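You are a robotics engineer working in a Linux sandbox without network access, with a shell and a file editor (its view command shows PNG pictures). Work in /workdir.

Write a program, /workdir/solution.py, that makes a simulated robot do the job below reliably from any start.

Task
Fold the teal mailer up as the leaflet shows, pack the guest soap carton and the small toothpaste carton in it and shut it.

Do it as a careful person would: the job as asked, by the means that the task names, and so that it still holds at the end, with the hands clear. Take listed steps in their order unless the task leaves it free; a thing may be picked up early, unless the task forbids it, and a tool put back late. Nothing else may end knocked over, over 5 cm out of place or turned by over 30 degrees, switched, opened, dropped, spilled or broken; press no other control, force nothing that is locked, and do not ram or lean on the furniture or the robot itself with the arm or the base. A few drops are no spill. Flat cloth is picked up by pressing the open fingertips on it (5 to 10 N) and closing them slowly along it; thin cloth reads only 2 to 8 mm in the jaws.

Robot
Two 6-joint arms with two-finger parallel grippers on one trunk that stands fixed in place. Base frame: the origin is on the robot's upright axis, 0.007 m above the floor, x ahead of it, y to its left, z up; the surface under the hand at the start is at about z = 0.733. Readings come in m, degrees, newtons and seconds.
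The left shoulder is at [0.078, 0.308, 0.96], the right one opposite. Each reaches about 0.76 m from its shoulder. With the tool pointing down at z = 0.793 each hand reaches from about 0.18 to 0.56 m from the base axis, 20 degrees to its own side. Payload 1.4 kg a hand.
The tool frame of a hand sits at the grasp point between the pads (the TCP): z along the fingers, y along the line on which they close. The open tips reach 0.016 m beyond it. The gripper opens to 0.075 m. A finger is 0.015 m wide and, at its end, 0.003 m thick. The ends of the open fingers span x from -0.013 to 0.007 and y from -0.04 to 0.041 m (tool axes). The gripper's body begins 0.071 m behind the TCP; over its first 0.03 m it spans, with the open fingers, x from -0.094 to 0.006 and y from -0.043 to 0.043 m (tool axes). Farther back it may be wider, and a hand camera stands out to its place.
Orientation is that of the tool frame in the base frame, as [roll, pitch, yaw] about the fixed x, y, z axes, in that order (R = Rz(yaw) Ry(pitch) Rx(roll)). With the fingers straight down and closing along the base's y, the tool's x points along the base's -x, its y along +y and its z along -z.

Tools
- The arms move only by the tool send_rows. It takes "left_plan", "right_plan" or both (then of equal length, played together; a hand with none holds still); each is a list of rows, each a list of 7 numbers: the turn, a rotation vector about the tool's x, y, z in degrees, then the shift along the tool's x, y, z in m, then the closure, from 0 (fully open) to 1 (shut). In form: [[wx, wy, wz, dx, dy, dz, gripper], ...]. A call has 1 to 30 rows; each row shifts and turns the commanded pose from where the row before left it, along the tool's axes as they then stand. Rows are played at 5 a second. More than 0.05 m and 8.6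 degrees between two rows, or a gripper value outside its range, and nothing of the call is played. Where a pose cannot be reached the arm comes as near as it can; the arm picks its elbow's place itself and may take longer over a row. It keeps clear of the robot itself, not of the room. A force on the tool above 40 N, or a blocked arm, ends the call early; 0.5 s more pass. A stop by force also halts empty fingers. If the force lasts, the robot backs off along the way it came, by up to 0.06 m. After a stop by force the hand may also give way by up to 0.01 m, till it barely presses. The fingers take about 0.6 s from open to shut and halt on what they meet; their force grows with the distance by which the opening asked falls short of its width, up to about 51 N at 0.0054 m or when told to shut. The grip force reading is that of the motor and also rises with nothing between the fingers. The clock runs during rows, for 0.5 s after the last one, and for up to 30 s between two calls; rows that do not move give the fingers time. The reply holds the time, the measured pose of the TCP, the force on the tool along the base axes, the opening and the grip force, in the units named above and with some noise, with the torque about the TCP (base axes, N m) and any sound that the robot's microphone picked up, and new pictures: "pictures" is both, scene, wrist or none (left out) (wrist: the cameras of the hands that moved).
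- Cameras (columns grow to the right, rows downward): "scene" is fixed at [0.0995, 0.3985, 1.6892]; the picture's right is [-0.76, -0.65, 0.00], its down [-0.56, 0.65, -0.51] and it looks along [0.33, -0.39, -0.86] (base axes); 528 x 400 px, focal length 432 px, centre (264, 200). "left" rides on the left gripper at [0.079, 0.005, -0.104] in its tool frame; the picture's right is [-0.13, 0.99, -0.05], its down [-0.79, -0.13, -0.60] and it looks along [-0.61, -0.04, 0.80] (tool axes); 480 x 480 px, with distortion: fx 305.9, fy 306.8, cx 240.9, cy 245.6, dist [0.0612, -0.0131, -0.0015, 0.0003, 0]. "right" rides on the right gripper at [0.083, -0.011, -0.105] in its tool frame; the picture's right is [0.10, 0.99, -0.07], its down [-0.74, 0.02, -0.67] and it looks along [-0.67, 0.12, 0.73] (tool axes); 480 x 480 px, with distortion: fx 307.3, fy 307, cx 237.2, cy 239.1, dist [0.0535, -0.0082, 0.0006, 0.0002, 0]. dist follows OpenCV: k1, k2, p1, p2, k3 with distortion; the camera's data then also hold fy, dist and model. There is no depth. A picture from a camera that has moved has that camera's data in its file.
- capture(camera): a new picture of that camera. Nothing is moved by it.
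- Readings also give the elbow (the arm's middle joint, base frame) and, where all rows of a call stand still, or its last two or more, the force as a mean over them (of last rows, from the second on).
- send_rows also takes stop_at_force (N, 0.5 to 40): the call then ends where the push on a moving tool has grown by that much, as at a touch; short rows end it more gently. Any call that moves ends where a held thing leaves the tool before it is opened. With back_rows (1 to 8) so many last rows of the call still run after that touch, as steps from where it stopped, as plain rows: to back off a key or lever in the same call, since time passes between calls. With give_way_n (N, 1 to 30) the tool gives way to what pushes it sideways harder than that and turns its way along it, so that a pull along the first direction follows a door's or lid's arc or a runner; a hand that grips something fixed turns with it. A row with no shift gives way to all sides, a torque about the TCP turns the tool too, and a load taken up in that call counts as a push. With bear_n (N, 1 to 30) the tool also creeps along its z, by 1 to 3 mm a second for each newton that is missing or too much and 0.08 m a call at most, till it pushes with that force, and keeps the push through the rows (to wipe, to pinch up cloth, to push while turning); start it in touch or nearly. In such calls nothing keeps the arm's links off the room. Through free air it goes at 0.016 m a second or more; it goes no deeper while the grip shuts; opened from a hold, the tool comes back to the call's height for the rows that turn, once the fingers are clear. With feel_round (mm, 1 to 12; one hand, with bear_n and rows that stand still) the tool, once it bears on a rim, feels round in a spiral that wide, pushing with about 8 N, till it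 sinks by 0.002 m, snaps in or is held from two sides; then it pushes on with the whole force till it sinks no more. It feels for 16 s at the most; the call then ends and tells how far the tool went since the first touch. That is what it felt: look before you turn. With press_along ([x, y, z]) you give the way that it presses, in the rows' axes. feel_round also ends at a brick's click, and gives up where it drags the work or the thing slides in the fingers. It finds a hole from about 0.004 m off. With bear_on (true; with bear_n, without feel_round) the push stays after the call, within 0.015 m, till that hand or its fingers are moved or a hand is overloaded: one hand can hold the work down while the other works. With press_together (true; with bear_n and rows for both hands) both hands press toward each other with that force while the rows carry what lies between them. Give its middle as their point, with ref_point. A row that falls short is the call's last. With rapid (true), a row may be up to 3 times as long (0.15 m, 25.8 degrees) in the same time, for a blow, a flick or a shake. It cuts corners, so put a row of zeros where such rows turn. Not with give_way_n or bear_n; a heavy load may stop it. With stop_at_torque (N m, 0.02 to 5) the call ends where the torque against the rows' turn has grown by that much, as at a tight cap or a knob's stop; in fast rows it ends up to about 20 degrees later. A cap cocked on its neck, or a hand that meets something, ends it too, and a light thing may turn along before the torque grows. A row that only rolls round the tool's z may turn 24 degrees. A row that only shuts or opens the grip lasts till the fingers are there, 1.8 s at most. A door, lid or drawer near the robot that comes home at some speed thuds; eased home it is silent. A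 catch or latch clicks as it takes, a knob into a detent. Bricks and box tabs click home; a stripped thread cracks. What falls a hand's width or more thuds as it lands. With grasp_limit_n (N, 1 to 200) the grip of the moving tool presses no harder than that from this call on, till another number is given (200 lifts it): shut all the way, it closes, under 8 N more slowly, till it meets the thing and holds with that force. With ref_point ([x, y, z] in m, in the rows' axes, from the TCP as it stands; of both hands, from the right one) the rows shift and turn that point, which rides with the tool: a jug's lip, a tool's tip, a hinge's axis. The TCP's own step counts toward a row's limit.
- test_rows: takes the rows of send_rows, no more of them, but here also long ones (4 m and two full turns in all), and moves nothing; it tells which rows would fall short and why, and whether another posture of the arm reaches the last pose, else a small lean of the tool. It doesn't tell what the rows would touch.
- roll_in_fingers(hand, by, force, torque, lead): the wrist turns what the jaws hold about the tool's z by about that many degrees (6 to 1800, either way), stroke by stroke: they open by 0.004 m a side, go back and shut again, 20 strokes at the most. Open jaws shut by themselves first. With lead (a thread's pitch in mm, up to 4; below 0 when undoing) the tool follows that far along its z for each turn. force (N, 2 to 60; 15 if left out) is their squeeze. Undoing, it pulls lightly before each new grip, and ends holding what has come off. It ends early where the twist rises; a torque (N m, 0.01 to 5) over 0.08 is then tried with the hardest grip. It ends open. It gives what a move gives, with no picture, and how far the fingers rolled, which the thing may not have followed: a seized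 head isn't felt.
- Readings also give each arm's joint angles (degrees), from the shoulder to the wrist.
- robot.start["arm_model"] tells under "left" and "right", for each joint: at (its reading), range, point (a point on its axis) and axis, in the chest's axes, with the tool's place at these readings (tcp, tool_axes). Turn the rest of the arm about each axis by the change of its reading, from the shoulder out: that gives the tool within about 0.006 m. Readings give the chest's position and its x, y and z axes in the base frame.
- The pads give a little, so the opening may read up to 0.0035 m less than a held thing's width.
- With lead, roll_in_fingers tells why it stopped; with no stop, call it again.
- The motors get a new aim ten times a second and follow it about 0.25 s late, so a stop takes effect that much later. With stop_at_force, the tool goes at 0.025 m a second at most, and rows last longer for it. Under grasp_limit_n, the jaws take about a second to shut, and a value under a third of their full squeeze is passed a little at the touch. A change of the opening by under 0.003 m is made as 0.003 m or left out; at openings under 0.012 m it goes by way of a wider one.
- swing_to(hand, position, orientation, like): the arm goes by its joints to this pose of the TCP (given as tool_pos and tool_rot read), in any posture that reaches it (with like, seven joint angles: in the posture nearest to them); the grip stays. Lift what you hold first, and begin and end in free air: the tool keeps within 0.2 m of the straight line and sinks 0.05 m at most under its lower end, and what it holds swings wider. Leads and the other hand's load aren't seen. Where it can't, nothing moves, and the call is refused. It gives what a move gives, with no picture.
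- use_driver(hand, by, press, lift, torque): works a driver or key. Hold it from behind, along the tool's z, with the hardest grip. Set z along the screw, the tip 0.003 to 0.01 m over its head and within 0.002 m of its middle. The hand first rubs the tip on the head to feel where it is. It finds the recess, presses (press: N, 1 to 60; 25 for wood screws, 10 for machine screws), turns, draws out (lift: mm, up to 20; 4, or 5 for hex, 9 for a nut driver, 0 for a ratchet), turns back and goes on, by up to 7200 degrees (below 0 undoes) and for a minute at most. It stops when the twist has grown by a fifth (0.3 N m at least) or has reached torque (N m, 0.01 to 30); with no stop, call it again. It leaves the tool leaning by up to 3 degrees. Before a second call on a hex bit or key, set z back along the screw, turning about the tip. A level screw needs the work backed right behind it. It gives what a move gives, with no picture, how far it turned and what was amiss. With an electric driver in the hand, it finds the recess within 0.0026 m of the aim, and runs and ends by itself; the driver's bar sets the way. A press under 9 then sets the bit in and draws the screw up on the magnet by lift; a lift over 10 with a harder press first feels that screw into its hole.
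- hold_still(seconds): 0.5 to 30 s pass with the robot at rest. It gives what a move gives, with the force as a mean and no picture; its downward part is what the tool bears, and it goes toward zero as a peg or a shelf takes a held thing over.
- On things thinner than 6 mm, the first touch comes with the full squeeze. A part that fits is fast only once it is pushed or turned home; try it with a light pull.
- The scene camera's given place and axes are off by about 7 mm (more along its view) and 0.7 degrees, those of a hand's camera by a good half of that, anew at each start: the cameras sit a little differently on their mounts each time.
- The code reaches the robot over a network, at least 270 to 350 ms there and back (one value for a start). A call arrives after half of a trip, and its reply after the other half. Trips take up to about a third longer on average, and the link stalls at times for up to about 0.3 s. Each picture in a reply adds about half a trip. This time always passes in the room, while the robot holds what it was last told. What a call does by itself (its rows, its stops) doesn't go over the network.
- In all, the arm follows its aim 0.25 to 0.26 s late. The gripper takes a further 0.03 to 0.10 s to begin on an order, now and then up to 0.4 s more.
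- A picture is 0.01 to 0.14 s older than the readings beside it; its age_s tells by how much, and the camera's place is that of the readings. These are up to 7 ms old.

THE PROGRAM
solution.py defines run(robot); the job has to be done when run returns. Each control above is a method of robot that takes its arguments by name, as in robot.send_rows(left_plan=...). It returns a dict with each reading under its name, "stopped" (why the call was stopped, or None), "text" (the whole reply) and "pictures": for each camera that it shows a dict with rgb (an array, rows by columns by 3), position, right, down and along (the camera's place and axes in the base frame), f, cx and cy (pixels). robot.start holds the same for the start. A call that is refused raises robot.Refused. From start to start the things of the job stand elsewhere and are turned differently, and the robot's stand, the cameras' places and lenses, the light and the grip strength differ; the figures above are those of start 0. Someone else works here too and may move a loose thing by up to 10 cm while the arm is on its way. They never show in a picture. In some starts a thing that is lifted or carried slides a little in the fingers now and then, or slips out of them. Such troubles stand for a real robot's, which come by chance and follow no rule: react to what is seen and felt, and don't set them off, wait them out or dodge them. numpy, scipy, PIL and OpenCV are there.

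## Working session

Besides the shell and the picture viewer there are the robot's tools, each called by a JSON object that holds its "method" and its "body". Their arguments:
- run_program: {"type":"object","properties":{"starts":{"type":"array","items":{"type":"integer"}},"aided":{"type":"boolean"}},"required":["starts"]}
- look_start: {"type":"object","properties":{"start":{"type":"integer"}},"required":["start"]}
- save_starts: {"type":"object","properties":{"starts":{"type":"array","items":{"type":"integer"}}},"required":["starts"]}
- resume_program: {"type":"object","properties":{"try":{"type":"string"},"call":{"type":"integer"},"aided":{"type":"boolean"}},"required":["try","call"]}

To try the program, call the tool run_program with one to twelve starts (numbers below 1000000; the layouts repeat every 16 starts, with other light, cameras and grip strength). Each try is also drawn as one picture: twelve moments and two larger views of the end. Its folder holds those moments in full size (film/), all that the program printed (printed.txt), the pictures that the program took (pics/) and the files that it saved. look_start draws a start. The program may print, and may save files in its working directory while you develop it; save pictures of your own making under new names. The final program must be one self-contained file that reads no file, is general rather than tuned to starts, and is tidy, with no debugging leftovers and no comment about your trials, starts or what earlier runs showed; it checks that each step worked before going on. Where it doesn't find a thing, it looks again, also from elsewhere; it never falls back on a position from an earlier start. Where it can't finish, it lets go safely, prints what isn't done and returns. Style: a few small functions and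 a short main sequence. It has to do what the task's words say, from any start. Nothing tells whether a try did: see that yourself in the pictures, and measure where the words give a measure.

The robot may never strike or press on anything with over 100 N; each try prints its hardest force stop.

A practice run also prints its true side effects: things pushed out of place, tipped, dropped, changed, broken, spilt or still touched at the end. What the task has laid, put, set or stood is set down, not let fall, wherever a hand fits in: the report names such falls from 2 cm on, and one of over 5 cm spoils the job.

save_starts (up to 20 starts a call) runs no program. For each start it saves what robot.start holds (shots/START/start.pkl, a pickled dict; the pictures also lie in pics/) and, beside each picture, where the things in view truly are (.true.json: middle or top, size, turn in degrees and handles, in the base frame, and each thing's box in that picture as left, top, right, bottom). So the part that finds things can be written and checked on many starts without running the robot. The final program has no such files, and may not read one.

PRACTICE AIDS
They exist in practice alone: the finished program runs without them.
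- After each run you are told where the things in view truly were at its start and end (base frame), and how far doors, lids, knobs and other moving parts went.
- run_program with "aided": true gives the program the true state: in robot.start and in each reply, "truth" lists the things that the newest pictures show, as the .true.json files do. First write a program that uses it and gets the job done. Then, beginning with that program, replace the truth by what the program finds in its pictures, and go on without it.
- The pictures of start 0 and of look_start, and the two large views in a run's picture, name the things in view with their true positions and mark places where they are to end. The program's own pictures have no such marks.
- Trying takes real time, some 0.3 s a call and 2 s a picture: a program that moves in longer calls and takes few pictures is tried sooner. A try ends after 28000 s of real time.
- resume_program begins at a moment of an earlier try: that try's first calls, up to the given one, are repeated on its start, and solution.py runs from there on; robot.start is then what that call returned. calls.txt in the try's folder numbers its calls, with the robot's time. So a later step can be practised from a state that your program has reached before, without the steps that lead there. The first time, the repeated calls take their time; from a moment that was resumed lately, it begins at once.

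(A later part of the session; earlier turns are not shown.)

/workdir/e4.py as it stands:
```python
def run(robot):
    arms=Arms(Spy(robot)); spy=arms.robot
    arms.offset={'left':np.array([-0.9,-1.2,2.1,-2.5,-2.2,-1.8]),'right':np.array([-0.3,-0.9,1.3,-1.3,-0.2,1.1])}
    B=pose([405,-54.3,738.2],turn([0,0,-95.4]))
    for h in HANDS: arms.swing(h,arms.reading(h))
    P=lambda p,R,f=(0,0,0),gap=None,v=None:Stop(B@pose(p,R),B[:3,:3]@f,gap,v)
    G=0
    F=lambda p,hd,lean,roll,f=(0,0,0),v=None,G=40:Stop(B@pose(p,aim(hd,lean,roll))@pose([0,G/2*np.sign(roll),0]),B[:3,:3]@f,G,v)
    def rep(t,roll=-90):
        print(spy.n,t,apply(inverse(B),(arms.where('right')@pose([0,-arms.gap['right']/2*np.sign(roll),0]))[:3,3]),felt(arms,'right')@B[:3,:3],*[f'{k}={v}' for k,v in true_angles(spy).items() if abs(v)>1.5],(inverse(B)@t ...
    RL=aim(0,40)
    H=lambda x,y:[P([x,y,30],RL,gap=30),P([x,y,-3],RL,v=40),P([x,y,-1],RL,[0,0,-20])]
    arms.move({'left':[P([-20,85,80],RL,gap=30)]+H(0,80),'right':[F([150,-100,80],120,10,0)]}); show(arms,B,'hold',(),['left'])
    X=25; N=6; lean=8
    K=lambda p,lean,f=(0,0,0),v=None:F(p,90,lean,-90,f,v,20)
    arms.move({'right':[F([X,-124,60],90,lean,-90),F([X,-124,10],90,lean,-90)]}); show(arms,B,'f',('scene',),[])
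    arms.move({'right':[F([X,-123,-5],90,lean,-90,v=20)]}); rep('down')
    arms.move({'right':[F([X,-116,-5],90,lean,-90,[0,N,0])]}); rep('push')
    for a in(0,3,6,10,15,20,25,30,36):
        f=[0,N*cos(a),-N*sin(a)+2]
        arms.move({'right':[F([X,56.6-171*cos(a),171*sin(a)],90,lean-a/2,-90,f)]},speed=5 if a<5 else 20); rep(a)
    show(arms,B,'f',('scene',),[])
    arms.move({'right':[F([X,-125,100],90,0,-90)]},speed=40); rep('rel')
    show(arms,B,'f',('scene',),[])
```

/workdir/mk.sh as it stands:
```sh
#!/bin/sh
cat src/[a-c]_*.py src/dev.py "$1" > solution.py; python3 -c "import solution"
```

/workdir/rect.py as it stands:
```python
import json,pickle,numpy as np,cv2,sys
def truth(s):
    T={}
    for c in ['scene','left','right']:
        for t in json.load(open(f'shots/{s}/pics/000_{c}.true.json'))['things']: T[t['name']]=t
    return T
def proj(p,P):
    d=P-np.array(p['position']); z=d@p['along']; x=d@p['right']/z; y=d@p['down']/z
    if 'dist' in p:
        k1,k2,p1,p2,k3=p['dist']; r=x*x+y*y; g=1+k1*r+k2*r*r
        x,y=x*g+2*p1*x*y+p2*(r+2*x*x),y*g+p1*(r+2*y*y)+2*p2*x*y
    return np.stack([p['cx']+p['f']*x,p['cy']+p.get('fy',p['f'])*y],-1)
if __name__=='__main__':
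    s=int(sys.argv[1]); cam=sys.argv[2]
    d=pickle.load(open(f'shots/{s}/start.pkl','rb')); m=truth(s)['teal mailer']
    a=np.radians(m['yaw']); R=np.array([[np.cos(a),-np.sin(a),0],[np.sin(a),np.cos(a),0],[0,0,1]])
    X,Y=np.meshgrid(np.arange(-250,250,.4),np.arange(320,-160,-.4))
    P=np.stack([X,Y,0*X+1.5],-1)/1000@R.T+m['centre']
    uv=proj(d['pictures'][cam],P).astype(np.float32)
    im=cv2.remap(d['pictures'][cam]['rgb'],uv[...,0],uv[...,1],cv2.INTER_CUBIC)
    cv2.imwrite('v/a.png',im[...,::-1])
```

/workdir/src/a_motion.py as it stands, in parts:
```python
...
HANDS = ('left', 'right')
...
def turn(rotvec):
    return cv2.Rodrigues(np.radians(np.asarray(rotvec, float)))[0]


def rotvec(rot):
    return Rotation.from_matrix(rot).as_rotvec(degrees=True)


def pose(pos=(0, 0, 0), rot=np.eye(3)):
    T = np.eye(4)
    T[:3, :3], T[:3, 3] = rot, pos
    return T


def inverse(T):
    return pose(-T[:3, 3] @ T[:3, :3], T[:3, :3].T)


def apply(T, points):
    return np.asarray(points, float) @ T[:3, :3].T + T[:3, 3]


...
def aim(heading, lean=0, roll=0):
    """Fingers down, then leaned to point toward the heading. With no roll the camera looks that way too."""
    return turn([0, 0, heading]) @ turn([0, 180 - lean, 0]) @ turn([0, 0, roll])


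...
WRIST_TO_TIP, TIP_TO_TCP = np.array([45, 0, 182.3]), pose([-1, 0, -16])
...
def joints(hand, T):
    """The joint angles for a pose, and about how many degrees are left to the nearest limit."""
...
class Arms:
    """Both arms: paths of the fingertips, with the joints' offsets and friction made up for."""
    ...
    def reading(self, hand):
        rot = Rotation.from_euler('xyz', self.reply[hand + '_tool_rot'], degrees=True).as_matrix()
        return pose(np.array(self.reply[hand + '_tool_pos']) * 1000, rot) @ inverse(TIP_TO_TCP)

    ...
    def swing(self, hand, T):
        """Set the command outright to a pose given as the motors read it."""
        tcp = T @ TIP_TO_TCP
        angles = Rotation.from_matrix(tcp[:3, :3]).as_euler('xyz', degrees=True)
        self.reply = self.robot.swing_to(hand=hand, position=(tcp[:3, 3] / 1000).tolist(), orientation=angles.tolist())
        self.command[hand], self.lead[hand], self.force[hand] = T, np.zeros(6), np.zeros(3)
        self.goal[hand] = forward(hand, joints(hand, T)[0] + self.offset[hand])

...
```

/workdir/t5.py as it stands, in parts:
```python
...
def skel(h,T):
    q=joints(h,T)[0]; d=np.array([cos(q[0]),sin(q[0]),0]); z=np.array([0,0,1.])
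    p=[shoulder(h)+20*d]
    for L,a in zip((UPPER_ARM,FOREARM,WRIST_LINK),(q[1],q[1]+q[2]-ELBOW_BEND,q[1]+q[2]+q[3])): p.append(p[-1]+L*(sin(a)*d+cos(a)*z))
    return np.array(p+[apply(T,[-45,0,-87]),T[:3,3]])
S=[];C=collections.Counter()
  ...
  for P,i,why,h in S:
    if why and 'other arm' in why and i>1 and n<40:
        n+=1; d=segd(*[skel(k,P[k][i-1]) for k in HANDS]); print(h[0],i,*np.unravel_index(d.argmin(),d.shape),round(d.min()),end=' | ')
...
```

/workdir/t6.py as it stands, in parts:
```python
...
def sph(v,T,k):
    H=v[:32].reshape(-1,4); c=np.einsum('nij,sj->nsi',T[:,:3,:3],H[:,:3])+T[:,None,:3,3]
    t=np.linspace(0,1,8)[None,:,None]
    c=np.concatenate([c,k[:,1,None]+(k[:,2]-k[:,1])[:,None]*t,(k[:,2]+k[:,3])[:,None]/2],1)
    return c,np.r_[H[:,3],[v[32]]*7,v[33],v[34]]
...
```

```bash
cd /workdir; cat > t7.py <<'E'
from t5 import *
def parts(h,T):
    k=skel(h,T); t=np.linspace(0,1,15)[:,None]; L=lambda a,b:a+(b-a)*t
    return {'fore':L(k[1],k[2]),'wr':L(k[2],k[3]),'body':L(k[3],k[4]),'fing':L(k[4],k[5]),'cam':L(apply(T,[-10,0,-150]),apply(T,[80,0,-121]))}
def dist(P,i):
    a,b=[parts(h,P[h][i]) for h in HANDS]; o={}
    for x in a:
        for y in b:
            k=tuple(sorted((x,y))); o[k]=min(o.get(k,1e9),np.linalg.norm(a[x][:,None]-b[y],axis=-1).min())
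    return o
pos=[dist(P,j) for P,i,why,h in S for j in range(max(0,i-12),i-1)]
mn={k:np.sort([d[k] for d in pos])[[0,5,20,60]] for k in pos[0]}
for k in mn: print(k,mn[k])
for P,i,why,h in S[:200]:
    if why and 'other' in why:
        d=dist(P,i-1); k=sorted(d,key=lambda k:d[k]-mn[k][0])[:2]; print(i,[(*x,round(d[x])) for x in k])
E
python3 t7.py
```

```text
('fore', 'fore') [ 4.  6. 12. 25.]
('fore', 'wr') [ 1.  6. 10. 23.]
('body', 'fore') [16. 25. 39. 56.]
('fing', 'fore') [ 69.  85. 100. 113.]
('cam', 'fore') [24. 39. 57. 73.]
('wr', 'wr') [ 4.  7. 20. 34.]
('body', 'wr') [ 3.  5. 16. 31.]
('fing', 'wr') [15. 28. 43. 59.]
('cam', 'wr') [ 2.  5. 17. 30.]
('body', 'body') [ 2.  3. 12. 21.]
('body', 'fing') [ 1.  4.  9. 19.]
('body', 'cam') [ 1.  2.  4. 10.]
('fing', 'fing') [ 1.  3.  7. 14.]
('cam', 'fing') [ 1.  3.  8. 17.]
('cam', 'cam') [ 2.  7. 16. 25.]
17 [('body', 'fing', 73), ('fing', 'fing', 73)]
20 [('cam', 'fing', 44), ('fing', 'fing', 44)]
14 [('body', 'cam', 64), ('fing', 'fing', 71)]
18 [('fing', 'fing', 39), ('body', 'fing', 76)]
18 [('cam', 'wr', 55), ('body', 'cam', 54)]
13 [('cam', 'fing', 44), ('body', 'cam', 44)]
16 [('fing', 'fore', 150), ('body', 'fing', 97)]
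14 [('cam', 'fing', 83), ('fing', 'fore', 154)]
20 [('fing', 'fing', 48), ('fore', 'fore', 64)]
9 [('body', 'body', 101), ('body', 'fing', 101)]
16 [('body', 'cam', 29), ('cam', 'fing', 45)]
17 [('fing', 'fing', 83), ('cam', 'cam', 87)]
23 [('cam', 'fore', 64), ('fing', 'fing', 43)]
18 [('body', 'body', 100), ('body', 'fing', 100)]
20 [('fing', 'fing', 3), ('body', 'cam', 33)]
21 [('fing', 'fing', 36), ('body', 'cam', 50)]
17 [('body', 'cam', 31), ('cam', 'wr', 35)]
22 [('cam', 'fing', 68), ('fing', 'fing', 69)]
14 [('body', 'cam', 66), ('cam', 'fing', 72)]
23 [('body', 'cam', 7), ('cam', 'cam', 10)]
13 [('body', 'cam', 98), ('cam', 'wr', 103)]
21 [('cam', 'cam', 52), ('fing', 'fing', 86)]
19 [('body', 'cam', 94), ('cam', 'fing', 97)]
21 [('fing', 'fing', 4), ('body', 'fing', 16)]
13 [('fing', 'fore', 193), ('fing', 'wr', 171)]
13 [('body', 'cam', 71), ('cam', 'wr', 76)]
17 [('fing', 'fore', 179), ('body', 'fing', 118)]
18 [('cam', 'fing', 81), ('body', 'cam', 81)]
23 [('cam', 'fing', 36), ('body', 'cam', 41)]
14 [('body', 'cam', 31), ('cam', 'fing', 35)]
10 [('body', 'body', 116), ('body', 'fing', 116)]
15 [('cam', 'fore', 87), ('cam', 'wr', 77)]
14 [('cam', 'wr', 91), ('body', 'cam', 89)]
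15 [('cam', 'fing', 26), ('body', 'cam', 53)]
```

```bash
cd /workdir; cat > t7.py <<'E'
from t5 import *
exec(open('t7b.py').read())
H={'left':pose([380,230,850],aim(0)),'right':pose([380,-230,850],aim(0))}
O={'left':'right','right':'left'}
n=0
for P,i,why,h in S[:200]:
    if why and 'other' in why and n<14:
        n+=1; out=[]
        for T in (H[O[h]],P[O[h]][0],P[O[h]][-1]):
            d=dist({h:P[h][i-1],O[h]:T}); k=min(d,key=d.get); out.append((*k,round(d[k])))
        print(i,h,out)
B=pose([405,-54.3,738.2],turn([0,0,-95.4]))
print({k:round(v) for k,v in dist({'left':B@pose([0,80,0],aim(0,40)),'right':B@pose([25,-104,60],aim(90,8,-90))}).items()})
print({k:round(v) for k,v in dist({'left':B@pose([-60,15,0],aim(0,40)),'right':B@pose([60,-60,30],aim(90,8,-90))}).items()})
E
cat > t7b.py <<'E'
def parts(h,T):
    k=skel(h,T); t=np.linspace(0,1,15)[:,None]; L=lambda a,b:a+(b-a)*t
    return {'fore':L(k[1],k[2]),'wr':L(k[2],k[3]),'body':L(k[3],k[4]),'fing':L(k[4],k[5]),'cam':L(apply(T,[-10,0,-150]),apply(T,[80,0,-121]))}
def dist(P):
    a,b=[parts(h,P[h]) for h in HANDS]; o={}
    for x in a:
        for y in b:
            k=tuple(sorted((x,y))); o[k]=min(o.get(k,1e9),np.linalg.norm(a[x][:,None]-b[y],axis=-1).min())
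    return o
E
python3 t7.py
```

```text
17 left [('body', 'fing', 244), ('fing', 'fing', 186), ('body', 'fing', 43)]
20 left [('cam', 'fing', 215), ('cam', 'cam', 102), ('fing', 'fing', 28)]
14 left [('cam', 'fing', 227), ('body', 'cam', 141), ('body', 'cam', 16)]
18 left [('fing', 'fing', 256), ('fing', 'fing', 169), ('fing', 'fing', 13)]
18 left [('body', 'fing', 247), ('body', 'cam', 188), ('cam', 'wr', 19)]
13 right [('cam', 'fing', 265), ('body', 'cam', 124), ('body', 'cam', 5)]
16 left [('body', 'fing', 286), ('body', 'fing', 214), ('body', 'fing', 42)]
14 left [('body', 'cam', 289), ('cam', 'fing', 175), ('cam', 'fing', 22)]
20 left [('body', 'body', 215), ('fing', 'fing', 155), ('fing', 'fing', 46)]
9 left [('body', 'fing', 295), ('body', 'body', 165), ('body', 'body', 3)]
16 left [('cam', 'wr', 238), ('body', 'cam', 139), ('fing', 'fing', 22)]
17 left [('body', 'fing', 269), ('body', 'cam', 196), ('fing', 'fing', 37)]
23 left [('cam', 'cam', 153), ('cam', 'cam', 128), ('fing', 'fing', 43)]
18 right [('body', 'fing', 214), ('body', 'fing', 183), ('body', 'body', 100)]
{('fore', 'fore'): 159, ('fore', 'wr'): 156, ('body', 'fore'): 160, ('fing', 'fore'): 196, ('cam', 'fore'): 194, ('wr', 'wr'): 200, ('body', 'wr'): 198, ('fing', 'wr'): 205, ('cam', 'wr'): 214, ('body', 'body'): 199, ('body', 'fing'): 191, ('body', 'cam'): 209, ('fing', 'fing'): 188, ('cam', 'fing'): 209, ('cam', 'cam'): 246}
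{('fore', 'fore'): 194, ('fore', 'wr'): 187, ('body', 'fore'): 187, ('fing', 'fore'): 218, ('cam', 'fore'): 224, ('wr', 'wr'): 185, ('body', 'wr'): 179, ('fing', 'wr'): 181, ('cam', 'wr'): 212, ('body', 'body'): 132, ('body', 'fing'): 132, ('body', 'cam'): 183, ('fing', 'fing'): 132, ('cam', 'fing'): 183, ('cam', 'cam'): 228}
```

```bash
cd /workdir; cat > e5.py <<'E'
def run(robot):
    arms=Arms(robot)
    H={'left':pose([380,230,850],aim(0)),'right':pose([380,-330,850],aim(0))}
    for h in HANDS: arms.swing(h,H[h])
    rng=np.random.default_rng(0); out=[]; t0=time.time()
    def rows(h,Ts):
        r=[];c=H[h]
        for T in Ts:
            s=inverse(c@TIP_TO_TCP)@T@TIP_TO_TCP; c=T
            r.append([*rotvec(s[:3,:3]).tolist(),*(s[:3,3]/1000).tolist(),.8])
        return r
    for L in(pose([485,-60,800],aim(-95,40)),pose([380,0,800],aim(-60,30,-70)),pose([400,20,820],aim(-100,45,90))):
        arms.swing('left',L); n=0
        while n<100:
            R=aim(90+rng.uniform(-90,90),rng.uniform(-10,55),rng.uniform(-180,180)); p=np.array([rng.uniform(290,500),rng.uniform(-40,10)+L[1,3],rng.uniform(760,860)])
            P=[pose(p-[0,d,0],R) for d in np.linspace(232,0,30)]
            if min(joints('right',P[i])[1] for i in(0,11,20,29))<3: continue
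            try: r=robot.test_rows(right_plan=rows('right',P))
            except robot.Refused as e: print(e); continue
            out.append((arms.reading('left'),P,r['text'])); n+=1
    pickle.dump(out,open('self.pkl','wb')); print(len(out),time.time()-t0)
E
./mk.sh e5.py; cat > t7.py <<'E'
from t5 import *
exec(open('t7b.py').read())
D=pickle.load(open('runs/017_start13/self.pkl','rb'))
for L,P,t in D[::6]:
    m=re.search(r'short: row ([\d, ]*)',t); rows=[int(x) for x in m.group(1).split(',')] if m else []
    d=dist({'left':L,'right':P[rows[0]-1 if rows else -1]}); k=min(d,key=d.get)
    print(''.join('#' if i+1 in rows else '.' for i in range(30)),*k,round(d[k]),'body' in t)
E
```

```text
(no output)
```

{"method": "run_program", "body": {"starts": [13], "aided": true}}

```text
start 13: the program crashed; ended at 80 s after 205 calls; force stops 0; side effects: none; picture: runs/017_start13/film.png
truly, at the start (base frame, m): teal mailer middle [0.405, -0.054, 0.738], turned -95.0 degrees; guest soap carton middle [0.573, 0.145, 0.746], turned 154.0 degrees; teal mailer inside top [0.409, -0.055, 0.74], turned -95.0 degrees; small toothpaste carton middle [0.376, -0.484, 0.746], turned -82.0 degrees; teal mailer right inner wall middle [0.387, -0.248, 0.738], turned to 0.0 degrees (shut 90.0, open 0.0); teal mailer right front ear middle [0.308, -0.161, 0.738], turned to -0.0 degrees (shut 90.0, open 0.0); teal mailer right wall top middle [0.39, -0.214, 0.738], turned to 0.0 degrees (shut 90.0, open 0.0); teal mailer right outer wall middle [0.393, -0.179, 0.738], turned to -0.0 degrees (shut 90.0, open 0.0); teal mailer right back ear middle [0.48, -0.177, 0.738], turned to 0.0 degrees (shut 90.0, open 0.0); teal mailer front wall middle [0.317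, -0.046, 0.738], turned to 0.0 degrees (shut 90.0, open 0.0); teal mailer back wall middle [0.493, -0.063, 0.738], turned to -0.0 degrees (shut 90.0, open 0.0); teal mailer right lid wing middle [0.569, -0.175, 0.738], turned to 0.0 degrees (shut 90.0, open 0.0); teal mailer left front ear middle [0.329, 0.068, 0.738], turned to -0.0 degrees (shut 90.0, open 0.0); teal mailer lid middle [0.579, -0.071, 0.738], turned to -0.0 degrees (shut 90.0, open 0.0); teal mailer left inner wall middle [0.423, 0.139, 0.738], turned to 0.0 degrees (shut 90.0, open 0.0); teal mailer left outer wall middle [0.416, 0.07, 0.738], turned to -0.0 degrees (shut 90.0, open 0.0)
truly, at the end (base frame, m): teal mailer middle [0.405, -0.054, 0.738], turned -95.0 degrees; guest soap carton middle [0.573, 0.145, 0.746], turned 154.0 degrees; small toothpaste carton middle [0.376, -0.484, 0.746], turned -82.0 degrees; teal mailer left outer wall middle [0.416, 0.07, 0.738], turned to -0.0 degrees (shut 90.0, open 0.0); teal mailer left front ear middle [0.329, 0.068, 0.738], turned to -0.0 degrees (shut 90.0, open 0.0); teal mailer front wall middle [0.317, -0.046, 0.738], turned to 0.0 degrees (shut 90.0, open 0.0); teal mailer left wall top middle [0.42, 0.105, 0.738], turned to 0.0 degrees (shut 90.0, open 0.0); teal mailer left back ear middle [0.502, 0.052, 0.738], turned to 0.0 degrees (shut 90.0, open 0.0); teal mailer right inner wall middle [0.387, -0.248, 0.738], turned to 0.0 degrees (shut 90.0, open 0.0); teal mailer back wall middle [0.493, -0.063, 0.738], turned to -0.0 degrees (shut 90.0, open 0.0); teal mailer left inner wall middle [0.423, 0.139, 0.738], turned to 0.0 degrees (shut 90.0, open 0.0); teal mailer right wall top middle [0.39, -0.214, 0.738], turned to 0.0 degrees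 (shut 90.0, open 0.0); teal mailer right front ear middle [0.308, -0.161, 0.738], turned to -0.0 degrees (shut 90.0, open 0.0); teal mailer right outer wall middle [0.393, -0.179, 0.738], turned to -0.0 degrees (shut 90.0, open 0.0); teal mailer right back ear middle [0.48, -0.177, 0.738], turned to 0.0 degrees (shut 90.0, open 0.0); teal mailer left lid wing middle [0.589, 0.034, 0.738], turned to 0.0 degrees (shut 90.0, open 0.0)
truly, parts that move: teal mailer right inner wall turns from 90 (shut) to 0 (open) degrees: 0 at the start, 0 to 0 on the way, 0 at the end; teal mailer right front ear turns from 90 (shut) to 0 (open) degrees: -0 at the start, -0 to -0 on the way, -0 at the end; teal mailer right wall top turns from 90 (shut) to 0 (open) degrees: 0 at the start, 0 to 0 on the way, 0 at the end; teal mailer right outer wall turns from 90 (shut) to 0 (open) degrees: -0 at the start, -0 to -0 on the way, -0 at the end; teal mailer right back ear turns from 90 (shut) to 0 (open) degrees: 0 at the start, 0 to 0 on the way, 0 at the end; teal mailer front wall turns from 90 (shut) to 0 (open) degrees: 0 at the start, 0 to 0 on the way, 0 at the end; teal mailer back wall turns from 90 (shut) to 0 (open) degrees: -0 at the start, -0 to -0 on the way, -0 at the end; teal mailer right lid wing turns from 90 (shut) to 0 (open) degrees: 0 at the start, 0 to 0 on the way, 0 at the end
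Traceback (most recent call last):
  File "solution.py", line 237, in run
    arms.swing('left',L); n=0
    ~~~~~~~~~~^^^^^^^^^^
  File "solution.py", line 142, in swing
    self.reply = self.robot.swing_to(hand=hand, position=(tcp[:3, 3] / 1000).tolist(), orientation=angles.tolist())
                 ~~~~~~~~~~~~~~~~~~~^^^^^^^^^^^^^^^^^^^^^^^^^^^^^^^^^^^^^^^^^^^^^^^^^^^^^^^^^^^^^^^^^^^^^^^^^^^^^^^
Refused: it found no way there; nothing moved
```

```bash
cd /workdir; python3 t7.py
```

```text
Traceback (most recent call last):
  File "/workdir/t7.py", line 3, in <module>
    D=pickle.load(open('runs/017_start13/self.pkl','rb'))
                  ~~~~^^^^^^^^^^^^^^^^^^^^^^^^^^^^^^^^^^
FileNotFoundError: [Errno 2] No such file or directory: 'runs/017_start13/self.pkl'
```

```bash
cd /workdir; sed -i "s/,pose(\[400,20,820\],aim(-100,45,90)))/)/" e5.py; ./mk.sh e5.py; sed -i 's/017_/018_/' t7.py
```

```text
(no output)
```

{"method": "run_program", "body": {"starts": [13], "aided": true}}

```text
start 13: the program ran to its end; ended at 80 s after 204 calls; force stops 0; side effects: none; picture: runs/018_start13/film.png
truly, at the start (base frame, m): teal mailer middle [0.405, -0.054, 0.738], turned -95.0 degrees; guest soap carton middle [0.573, 0.145, 0.746], turned 154.0 degrees; teal mailer inside top [0.409, -0.055, 0.74], turned -95.0 degrees; small toothpaste carton middle [0.376, -0.484, 0.746], turned -82.0 degrees; teal mailer right inner wall middle [0.387, -0.248, 0.738], turned to 0.0 degrees (shut 90.0, open 0.0); teal mailer right front ear middle [0.308, -0.161, 0.738], turned to -0.0 degrees (shut 90.0, open 0.0); teal mailer right wall top middle [0.39, -0.214, 0.738], turned to 0.0 degrees (shut 90.0, open 0.0); teal mailer right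 outer wall middle [0.393, -0.179, 0.738], turned to -0.0 degrees (shut 90.0, open 0.0); teal mailer right back ear middle [0.48, -0.177, 0.738], turned to 0.0 degrees (shut 90.0, open 0.0); teal mailer front wall middle [0.317, -0.046, 0.738], turned to 0.0 degrees (shut 90.0, open 0.0); teal mailer back wall middle [0.493, -0.063, 0.738], turned to -0.0 degrees (shut 90.0, open 0.0); teal mailer right lid wing middle [0.569, -0.175, 0.738], turned to 0.0 degrees (shut 90.0, open 0.0); teal mailer left front ear middle [0.329, 0.068, 0.738], turned to -0.0 degrees (shut 90.0, open 0.0); teal mailer lid middle [0.579, -0.071, 0.738], turned to -0.0 degrees (shut 90.0, open 0.0); teal mailer left inner wall middle [0.423, 0.139, 0.738], turned to 0.0 degrees (shut 90.0, open 0.0); teal mailer left outer wall middle [0.416, 0.07, 0.738], turned to -0.0 degrees (shut 90.0, open 0.0)
truly, at the end (base frame, m): teal mailer middle [0.405, -0.054, 0.738], turned -95.0 degrees; guest soap carton middle [0.573, 0.145, 0.746], turned 154.0 degrees; small toothpaste carton middle [0.376, -0.484, 0.746], turned -82.0 degrees; teal mailer left outer wall middle [0.416, 0.07, 0.738], turned to -0.0 degrees (shut 90.0, open 0.0); teal mailer left front ear middle [0.329, 0.068, 0.738], turned to -0.0 degrees (shut 90.0, open 0.0); teal mailer front wall middle [0.317, -0.046, 0.738], turned to 0.0 degrees (shut 90.0, open 0.0); teal mailer left wall top middle [0.42, 0.105, 0.738], turned to 0.0 degrees (shut 90.0, open 0.0); teal mailer left back ear middle [0.502, 0.052, 0.738], turned to 0.0 degrees (shut 90.0, open 0.0); teal mailer left inner wall middle [0.423, 0.139, 0.738], turned to 0.0 degrees (shut 90.0, open 0.0); teal mailer right inner wall middle [0.387, -0.248,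 0.738], turned to 0.0 degrees (shut 90.0, open 0.0); teal mailer back wall middle [0.493, -0.063, 0.738], turned to -0.0 degrees (shut 90.0, open 0.0); teal mailer right wall top middle [0.39, -0.214, 0.738], turned to 0.0 degrees (shut 90.0, open 0.0); teal mailer right front ear middle [0.308, -0.161, 0.738], turned to -0.0 degrees (shut 90.0, open 0.0); teal mailer right outer wall middle [0.393, -0.179, 0.738], turned to -0.0 degrees (shut 90.0, open 0.0); teal mailer right back ear middle [0.48, -0.177, 0.738], turned to 0.0 degrees (shut 90.0, open 0.0); teal mailer left lid wing middle [0.589, 0.034, 0.738], turned to 0.0 degrees (shut 90.0, open 0.0)
truly, parts that move: teal mailer right inner wall turns from 90 (shut) to 0 (open) degrees: 0 at the start, 0 to 0 on the way, 0 at the end; teal mailer right front ear turns from 90 (shut) to 0 (open) degrees: -0 at the start, -0 to -0 on the way, -0 at the end; teal mailer right wall top turns from 90 (shut) to 0 (open) degrees: 0 at the start, 0 to 0 on the way, 0 at the end; teal mailer right outer wall turns from 90 (shut) to 0 (open) degrees: -0 at the start, -0 to -0 on the way, -0 at the end; teal mailer right back ear turns from 90 (shut) to 0 (open) degrees: 0 at the start, 0 to 0 on the way, 0 at the end; teal mailer front wall turns from 90 (shut) to 0 (open) degrees: 0 at the start, 0 to 0 on the way, 0 at the end; teal mailer back wall turns from 90 (shut) to 0 (open) degrees: -0 at the start, -0 to -0 on the way, -0 at the end; teal mailer right lid wing turns from 90 (shut) to 0 (open) degrees: 0 at the start, 0 to 0 on the way, 0 at the end
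200 56.18766975402832
```

```bash
cd /workdir; python3 t7.py
```

```text
.............................# fing fing 21 False
.............................. fing fing 99 False
.............................. fing fing 124 False
.............................. fing fing 84 False
.............................. body body 145 False
...........................### body fing 54 False
.....................######### body fing 55 False
.............................. body fing 93 False
.............................. fing fing 101 False
...........................### body fing 86 False
.............................. fing fing 111 False
.............................. fing fing 110 False
.............................. fing fing 93 False
............................## fing fing 20 False
.............................# body body 90 False
.............................. fing fing 40 False
.....................######### body fing 128 False
...................########### body fing 112 False
.............................. fing fing 57 False
.............................. fing fing 58 False
.............................. fing fing 20 False
.............................. body cam 61 False
.............................. fing fing 62 False
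........................###### fing fing 76 False
.............................. fing fing 93 False
..........................#### fing fing 37 False
.............................. body body 83 False
.......................####### fing fing 99 False
.............................. fing fing 69 False
.............................# fing fing 74 False
.............................. fing fing 102 False
.............................. body cam 63 False
.............................. fing fing 39 False
...........................### fing fing 52 False
```

```bash
cd /workdir; cat > t7.py <<'E'
from t5 import *
from scipy.optimize import least_squares
exec(open('t7b.py').read())
D=pickle.load(open('runs/018_start13/self.pkl','rb')); X=[];Y=[]
for L,P,t in D:
    m=re.search(r'short: row ([\d, ]*)',t); rows=[int(x) for x in m.group(1).split(',')] if m else []
    d=dist({'left':L,'right':P[rows[0]-1 if rows else -1]}); k=min(d,key=d.get)
    if rows and (len(rows)!=31-rows[0] or d[k]>130): print(''.join('#' if i+1 in rows else '.' for i in range(30)),*k,round(d[k]),t[t.find('('):][:60]); continue
    if rows and 'other arm' not in t: continue
    if rows: X.append([L,P[rows[0]-1]]);Y.append(-1)
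    X.append([L,P[rows[0]-2 if rows else -1]]);Y.append(1)
X=np.array(X);Y=np.array(Y); K=np.array([[skel(h,T) for h,T in zip(HANDS,x)] for x in X])
H0=np.array([[80,0,-121,20],[20,0,-140,10],[-5,38,-12,12],[-20,38,-45,22],[-15,20,-90,25],[-70,20,-90,25],[-45,0,-135,40],[-45,0,-182,40]],float)
def sph(v,T,k):
    H=v[:32].reshape(-1,4); H=np.r_[H,H*[1,-1,1,1]]; c=np.einsum('nij,sj->nsi',T[:,:3,:3],H[:,:3])+T[:,None,:3,3]
    t=np.linspace(0,1,8)[None,:,None]
    c=np.concatenate([c,k[:,1,None]+(k[:,2]-k[:,1])[:,None]*t,(k[:,2]+k[:,3])[:,None]/2],1)
    return c,np.r_[H[:,3],[v[32]]*7,v[33],v[34]]
def clr(v):
    a,r=sph(v,X[:,0],K[:,0]); b,_=sph(v,X[:,1],K[:,1])
    return (np.linalg.norm(a[:,:,None]-b[:,None],axis=-1)-r[:,None]-r).reshape(len(X),-1)
v0=np.r_[H0.ravel(),35,45,40]
o=least_squares(lambda v:np.r_[np.maximum(0,2-clr(v).min(1)*Y),(v-v0)*.1],v0,loss='soft_l1',f_scale=3); v=o.x
print(v[:32].reshape(-1,4),v[32:]); c=clr(v); e=c.min(1)*Y
print([(round(e[i]),int(Y[i]),*map(int,divmod(c[i].argmin(),25))) for i in np.argsort(e)[:15]],(Y<0).sum())
E
python3 t7.py
```

```text
############################## fing fing 300 (row 1: the arm would meet the robot's body; short by 0.031 
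.................############# body fing 136 (row 18: the arm would meet the other arm; short by 0.004 m 
.........................#...# body fing 81 (row 26: the arm would meet the other arm; short by 0.006 m 
############################## fing fing 240 (row 1: the arm would meet the robot's body; short by 0.032 
.############################# fing fing 256 (row 2: the arm would meet the robot's body; short by 0.003 
[[  78.  -22.  -45.  -42.]
 [   6.  -35. -148.  -29.]
 [  34.   72.   55.  -22.]
 [ -73.  149.  -54. -101.]
 [ 109.   10. -144.  -34.]
 [-216.  112.  -76. -109.]
 [  23.   14. -192.   -5.]
 [ -38.   -0. -179.   70.]] [35. 48. 40.]
[(-50, -1, 7, 15), (-45, -1, 7, 15), (-37, -1, 7, 15), (-33, -1, 7, 15), (-24, -1, 7, 15), (-24, -1, 7, 15), (-21, -1, 7, 15), (-21, -1, 15, 15), (-21, -1, 7, 15), (-18, 1, 15, 15), (-18, -1, 7, 15), (-18, -1, 12, 15), (-15, -1, 7, 7), (-15, 1, 7, 15), (-14, -1, 7, 7)] 69
```

```bash
cd /workdir; python3 - <<'E'
s=open('t7.py').read()
s=s[:s.index('o=least_squares')].replace("print(''.join","(lambda *a:0)(''.join")
s+='''
for cam in(1,0):
    v=v0.copy()
    if not cam: v[3]=v[7]=-500
    c=clr(v); e=c.min(1)
    print('pos',[(round(e[i]),*map(int,divmod(c[i].argmin(),25))) for i in np.argsort(e) if Y[i]>0][:24:2])
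    print('neg',[(round(e[i]),*map(int,divmod(c[i].argmin(),25))) for i in np.argsort(e) if Y[i]<0][::5])
print(D[0][0],D[150][0])
'''
exec(s)
E
```

```text
pos [(-40, 6, 0), (-36, 13, 13), (-33, 11, 3), (-32, 13, 4), (-31, 5, 4), (-30, 6, 0), (-29, 0, 13), (-28, 5, 6), (-28, 13, 3), (-28, 10, 3), (-27, 13, 13), (-27, 11, 3)]
neg [(-42, 6, 0), (-31, 13, 13), (-26, 13, 5), (-25, 11, 5), (-23, 11, 3), (-22, 12, 3), (-18, 11, 11), (-16, 13, 5), (-14, 13, 1), (-10, 7, 0), (-4, 11, 13), (3, 11, 13), (12, 12, 5), (20, 11, 13)]
pos [(-36, 13, 13), (-33, 11, 3), (-32, 13, 4), (-31, 5, 4), (-29, 13, 6), (-28, 11, 3), (-28, 10, 3), (-27, 13, 13), (-27, 11, 4), (-26, 5, 5), (-25, 11, 3), (-25, 2, 3)]
neg [(-38, 13, 13), (-30, 6, 13), (-26, 13, 13), (-24, 13, 3), (-22, 3, 13), (-18, 12, 13), (-17, 10, 3), (-14, 11, 3), (-11, 12, 13), (-7, 11, 4), (2, 13, 4), (7, 13, 6), (14, 11, 5), (22, 10, 5)]
[[  0.   1.  -0. 474.]
 [  1.  -0.  -1. -58.]
 [ -1.  -0.  -1. 801.]
 [  0.   0.   0.   1.]] [[ -1.  -0.   0. 371.]
 [ -0.   1.  -0.   7.]
 [ -0.  -0.  -1. 789.]
 [  0.   0.   0.   1.]]
```

```bash
cd /workdir
sed -i "s/'right':\[F(\[150,-100,80\],120,10,0)\]/'right':[F([170,-20,100],120,10,0),F([170,-40,100],90,10,-90),F([100,-124,80],90,10,-90)]/" e4.py; ./mk.sh e4.py
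```

```text
(no output)
```

{"method": "run_program", "body": {"starts": [13], "aided": true}}

```text
start 13: the program crashed; ended at 17 s after 5 calls; force stops 0; side effects: gift box back is still touched; picture: runs/019_start13/film.png
truly, at the start (base frame, m): teal mailer middle [0.405, -0.054, 0.738], turned -95.0 degrees; guest soap carton middle [0.573, 0.145, 0.746], turned 154.0 degrees; teal mailer inside top [0.409, -0.055, 0.74], turned -95.0 degrees; small toothpaste carton middle [0.376, -0.484, 0.746], turned -82.0 degrees; teal mailer right inner wall middle [0.387, -0.248, 0.738], turned to 0.0 degrees (shut 90.0, open 0.0); teal mailer right front ear middle [0.308, -0.161, 0.738], turned to -0.0 degrees (shut 90.0, open 0.0); teal mailer right wall top middle [0.39, -0.214, 0.738], turned to 0.0 degrees (shut 90.0, open 0.0); teal mailer right outer wall middle [0.393, -0.179, 0.738], turned to -0.0 degrees (shut 90.0, open 0.0); teal mailer right back ear middle [0.48, -0.177, 0.738], turned to 0.0 degrees (shut 90.0, open 0.0); teal mailer front wall middle [0.317, -0.046, 0.738], turned to 0.0 degrees (shut 90.0, open 0.0); teal mailer back wall middle [0.493, -0.063, 0.738], turned to -0.0 degrees (shut 90.0, open 0.0); teal mailer right lid wing middle [0.569, -0.175, 0.738], turned to 0.0 degrees (shut 90.0, open 0.0); teal mailer left front ear middle [0.329, 0.068, 0.738], turned to -0.0 degrees (shut 90.0, open 0.0); teal mailer lid middle [0.579, -0.071, 0.738], turned to -0.0 degrees (shut 90.0, open 0.0); teal mailer left inner wall middle [0.423, 0.139, 0.738], turned to 0.0 degrees (shut 90.0, open 0.0); teal mailer left outer wall middle [0.416, 0.07, 0.738], turned to -0.0 degrees (shut 90.0, open 0.0)
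truly, at the end (base frame, m): teal mailer middle [0.405, -0.054, 0.739], turned -95.0 degrees; guest soap carton middle [0.573, 0.145, 0.746], turned 154.0 degrees; teal mailer inside top [0.409, -0.055, 0.74], turned -95.0 degrees; small toothpaste carton middle [0.376, -0.484, 0.746], turned -82.0 degrees; teal mailer back wall middle [0.493, -0.063, 0.738], turned to -0.0 degrees (shut 90.0, open 0.0); teal mailer front wall middle [0.318, -0.046, 0.739], turned to -0.0 degrees (shut 90.0, open 0.0); teal mailer lid middle [0.579, -0.071, 0.738], turned to 0.0 degrees (shut 90.0, open 0.0); teal mailer left back ear middle [0.502, 0.052, 0.738], turned to 0.0 degrees (shut 90.0, open 0.0); teal mailer right front ear middle [0.308, -0.161, 0.739], turned to -0.0 degrees (shut 90.0, open 0.0); teal mailer right back ear middle [0.48, -0.177, 0.738], turned to 0.0 degrees (shut 90.0, open 0.0); teal mailer left lid wing middle [0.589, 0.034, 0.738], turned to 0.0 degrees (shut 90.0, open 0.0); teal mailer left outer wall middle [0.417, 0.07, 0.739], turned to 0.0 degrees (shut 90.0, open 0.0); teal mailer right lid wing middle [0.569, -0.176, 0.738], turned to 0.0 degrees (shut 90.0, open 0.0); teal mailer right outer wall middle [0.393, -0.179, 0.739], turned to 0.0 degrees (shut 90.0, open 0.0); teal mailer left front ear middle [0.329, 0.068, 0.739], turned to -0.0 degrees (shut 90.0, open 0.0); teal mailer left wall top middle [0.42, 0.105, 0.739], turned to -0.0 degrees (shut 90.0, open 0.0)
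truly, parts that move: teal mailer right inner wall turns from 90 (shut) to 0 (open) degrees: 0 at the start, 0 to 0 on the way, 0 at the end; teal mailer right front ear turns from 90 (shut) to 0 (open) degrees: -0 at the start, -0 to -0 on the way, -0 at the end; teal mailer right wall top turns from 90 (shut) to 0 (open) degrees: 0 at the start, 0 to 0 on the way, -0 at the end; teal mailer right outer wall turns from 90 (shut) to 0 (open) degrees: -0 at the start, -0 to -0 on the way, 0 at the end; teal mailer right back ear turns from 90 (shut) to 0 (open) degrees: 0 at the start, 0 to 0 on the way, 0 at the end; teal mailer front wall turns from 90 (shut) to 0 (open) degrees: 0 at the start, 0 to 0 on the way, -0 at the end; teal mailer back wall turns from 90 (shut) to 0 (open) degrees: -0 at the start, -0 to -0 on the way, -0 at the end; teal mailer right lid wing turns from 90 (shut) to 0 (open) degrees: 0 at the start, 0 to 0 on the way, 0 at the end
[4] hold l [-3.2 76.   1.7] e[-3.2 -4.   2.7] F[ 0.7  1.2 17.8] w29.0 [0.405, -0.054, 0.739] -95.0 0 
   [5] TEXT ['right hand out of reach, approached as far as the arm can: row 4 (row 4: the arm would meet the other arm; short by 0.006 m and 0.0 degrees)'] None
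Traceback (most recent call last):
  File "solution.py", line 240, in run
    arms.move({'right':[F([X,-124,60],90,lean,-90),F([X,-124,10],90,lean,-90)]}); show(arms,B,'f',('scene',),[])
    ~~~~~~~~~^^^^^^^^^^^^^^^^^^^^^^^^^^^^^^^^^^^^^^^^^^^^^^^^^^^^^^^^^^^^^^^^^^^
  File "solution.py", line 177, in move
    self.play({h: r + [[0.] * 6 + r[-1][6:]] * rest for h, r in rows.items()}, **options)
    ~~~~~~~~~^^^^^^^^^^^^^^^^^^^^^^^^^^^^^^^^^^^^^^^^^^^^^^^^^^^^^^^^^^^^^^^^^^^^^^^^^^^^
  File "solution.py", line 163, in play
    raise Trouble(f"a move ended early: {self.reply['stopped']}")
<run_path>.Trouble: a move ended early: None
```

```bash
cd /workdir; cat > t8.py <<'E'
import sys,pickle; sys.path.insert(0,'src')
from a_motion import *
from rect import proj
from t5 import skel
def balls(h,T,gap=75):
    k=skel(h,T); q=joints(h,T)[0]; W=pose(k[3],turn([0,0,q[0]])@turn([0,q[1:4].sum(),0])); g=gap/2
    out=[(*apply(T,p[:3]),p[3]) for p in[(80,0,-121,20),(40,0,-138,8),(10,0,-148,8),(-45,0,-135,34),(-45,0,-180,36)]+[(x,s*y,z,r) for s in(1,-1) for x,y,z,r in[(-5,g+3,-15,11),(-14,g+7,-38,19),(-15,g+8,-62,21),(-50,g+8,-62,21),(-15,22,-92,23),(-72,22,-92,23)]]]
    out+=[(*apply(W,p[:3]),p[3]) for p in[(-65,0,0,38),(-55,0,-45,30),(0,0,-74,42)]]
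    out+=[(*(k[1]+(k[2]-k[1])*t),38) for t in np.linspace(0,.8,5)]
    return np.array(out)
if __name__=='__main__':
  ims=[]
  for s,h in((2,'right'),(7,'left'),(10,'right'),(5,'left'),(13,'right'),(14,'right')):
    d=pickle.load(open(f'shots/{s}/start.pkl','rb')); pic=d['pictures']['scene']
    class R: start=d
    T=Arms(R).reading(h); b=balls(h,T); u=proj(pic,b[:,:3]/1000); z=(b[:,:3]/1000-pic['position'])@pic['along']
    c=u[4]; k=.85/(pic['f']/z[4]/1000)
    im=cv2.warpAffine(np.uint8(255*(pic['rgb']/255)**.5),np.array([[k,0,200-k*c[0]],[0,k,220-k*c[1]]]),(440,400),flags=cv2.INTER_CUBIC)
    for p,r in zip(u,b[:,3]*pic['f']/z/1000): cv2.circle(im,tuple(np.int32((p-c)*k+[200,220])),int(r*k),(255,0,0))
    ims.append(im)
  cv2.imwrite('v/a.png',np.vstack([np.hstack(ims[:3]),np.hstack(ims[3:])])[...,::-1])
E
python3 t8.py
```

```text
(no output)
```

View /workdir/v/a.png

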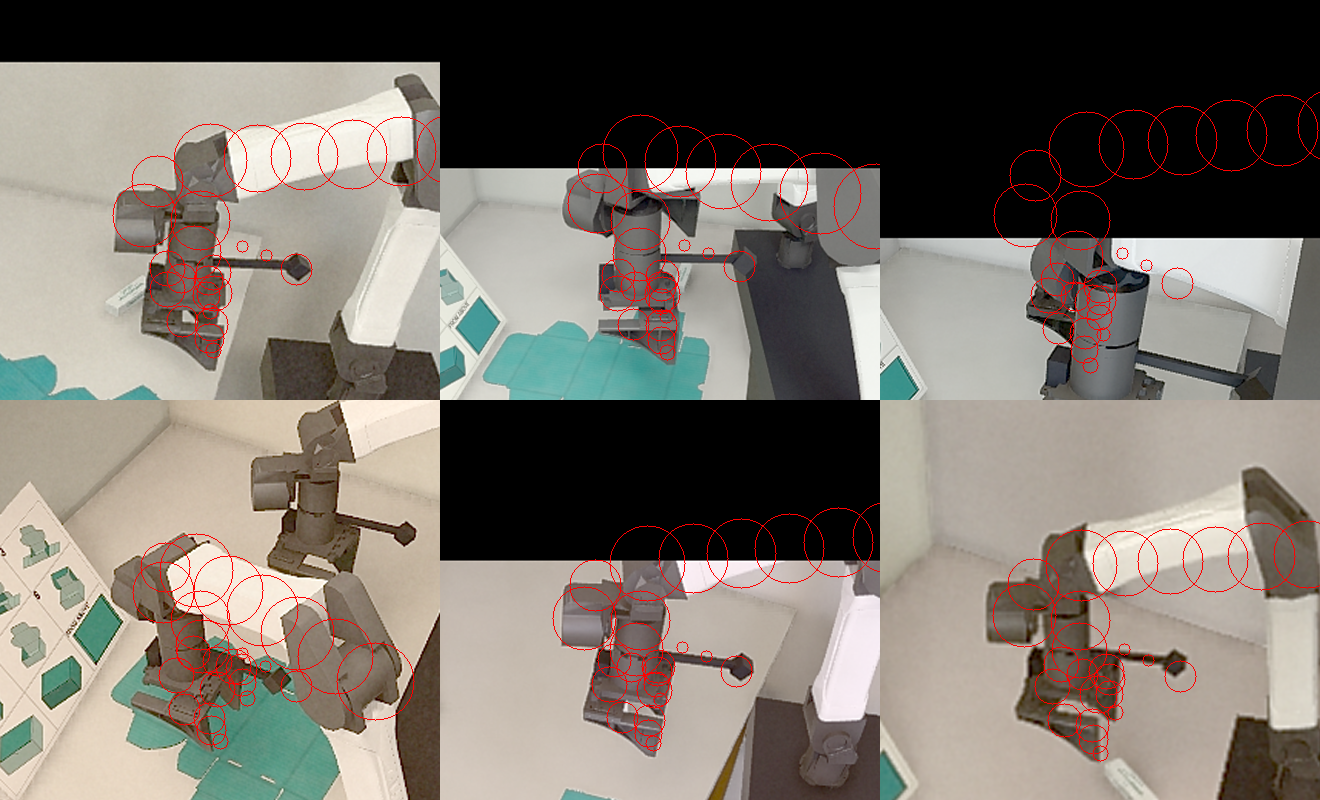

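```bash
cd /workdir; cat > t7.py <<'E'
from t5 import *
from scipy.optimize import least_squares
D=pickle.load(open('runs/018_start13/self.pkl','rb')); X=[];Y=[]
for L,P,t in D:
    m=re.search(r'short: row ([\d, ]*)',t); rows=[int(x) for x in m.group(1).split(',')] if m else []
    if rows and 'other arm' not in t: continue
    L=pose([485,-60,800],aim(-95,40)) if L[0,3]>450 else pose([380,0,800],aim(-60,30,-70))
    if rows: X.append([L,P[rows[0]-1]]);Y.append(-1)
    X.append([L,P[rows[0]-2 if rows else -1]]);Y.append(1)
B=pose([405,-54.3,738.2],turn([0,0,-95.4]))
X.append([B@pose([0,80,-10],aim(0,40)),B@pose([25,-104,60],aim(90,8,-90))]);Y.append(-1)
X=np.array(X);Y=np.array(Y)
def balls(h,T,gap=75):
    k=skel(h,T); q=joints(h,T)[0]; W=pose(k[3],turn([0,0,q[0]])@turn([0,q[1:4].sum(),0])); g=gap/2
    out=[(*apply(T,p[:3]),p[3]) for p in[(80,0,-123,15),(40,0,-125,6),(10,0,-127,6),(-45,0,-135,32),(-45,0,-180,34)]+[(x,s*y,z,r) for s in(1,-1) for x,y,z,r in[(-5,g+3,-15,8),(-14,g+5,-38,13),(-10,g,-60,15),(-55,g,-65,15),(-15,20,-92,23),(-72,20,-88,23)]]]
    out+=[(*apply(W,p[:3]),p[3]) for p in[(-65,0,0,40),(0,0,-74,42)]]
    out+=[(*(k[1]+(k[2]-k[1])*t+[0,0,40*(1-t)]),38) for t in np.linspace(0,.85,7)]
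    return np.array(out)
def clr(x):
    a,b=balls('left',x[0]),balls('right',x[1]); d=np.linalg.norm(a[:,None,:3]-b[:,:3],axis=-1)-a[:,3,None]-b[:,3]
    return round(d.min()),*map(int,divmod(d.argmin(),len(b)))
c=[clr(x) for x in X]
print('pos',sorted(a for a,y in zip(c,Y) if y>0)[:30:2]); print('neg',sorted(a for a,y in zip(c,Y) if y<0)[::-3]); print(c[-1])
E
python3 t7.py
```

```text
pos [(-31, 16, 16), (-29, 8, 16), (-29, 15, 10), (-26, 16, 0), (-25, 13, 9), (-24, 15, 10), (-23, 13, 9), (-23, 14, 12), (-22, 10, 8), (-22, 16, 8), (-22, 16, 16), (-21, 10, 10), (-21, 12, 16), (-21, 16, 16), (-20, 13, 10)]
neg [(24, 23, 17), (2, 16, 17), (0, 17, 17), (-2, 10, 17), (-6, 6, 8), (-8, 12, 6), (-9, 14, 16), (-10, 17, 17), (-11, 16, 17), (-13, 17, 17), (-14, 17, 17), (-15, 17, 17), (-15, 11, 7), (-16, 0, 10), (-18, 17, 17), (-19, 14, 10), (-20, 16, 3), (-20, 14, 9), (-21, 13, 9), (-22, 15, 8), (-23, 16, 14), (-25, 17, 17), (-25, 12, 9), (-33, 16, 16)]
(24, 23, 17)
```

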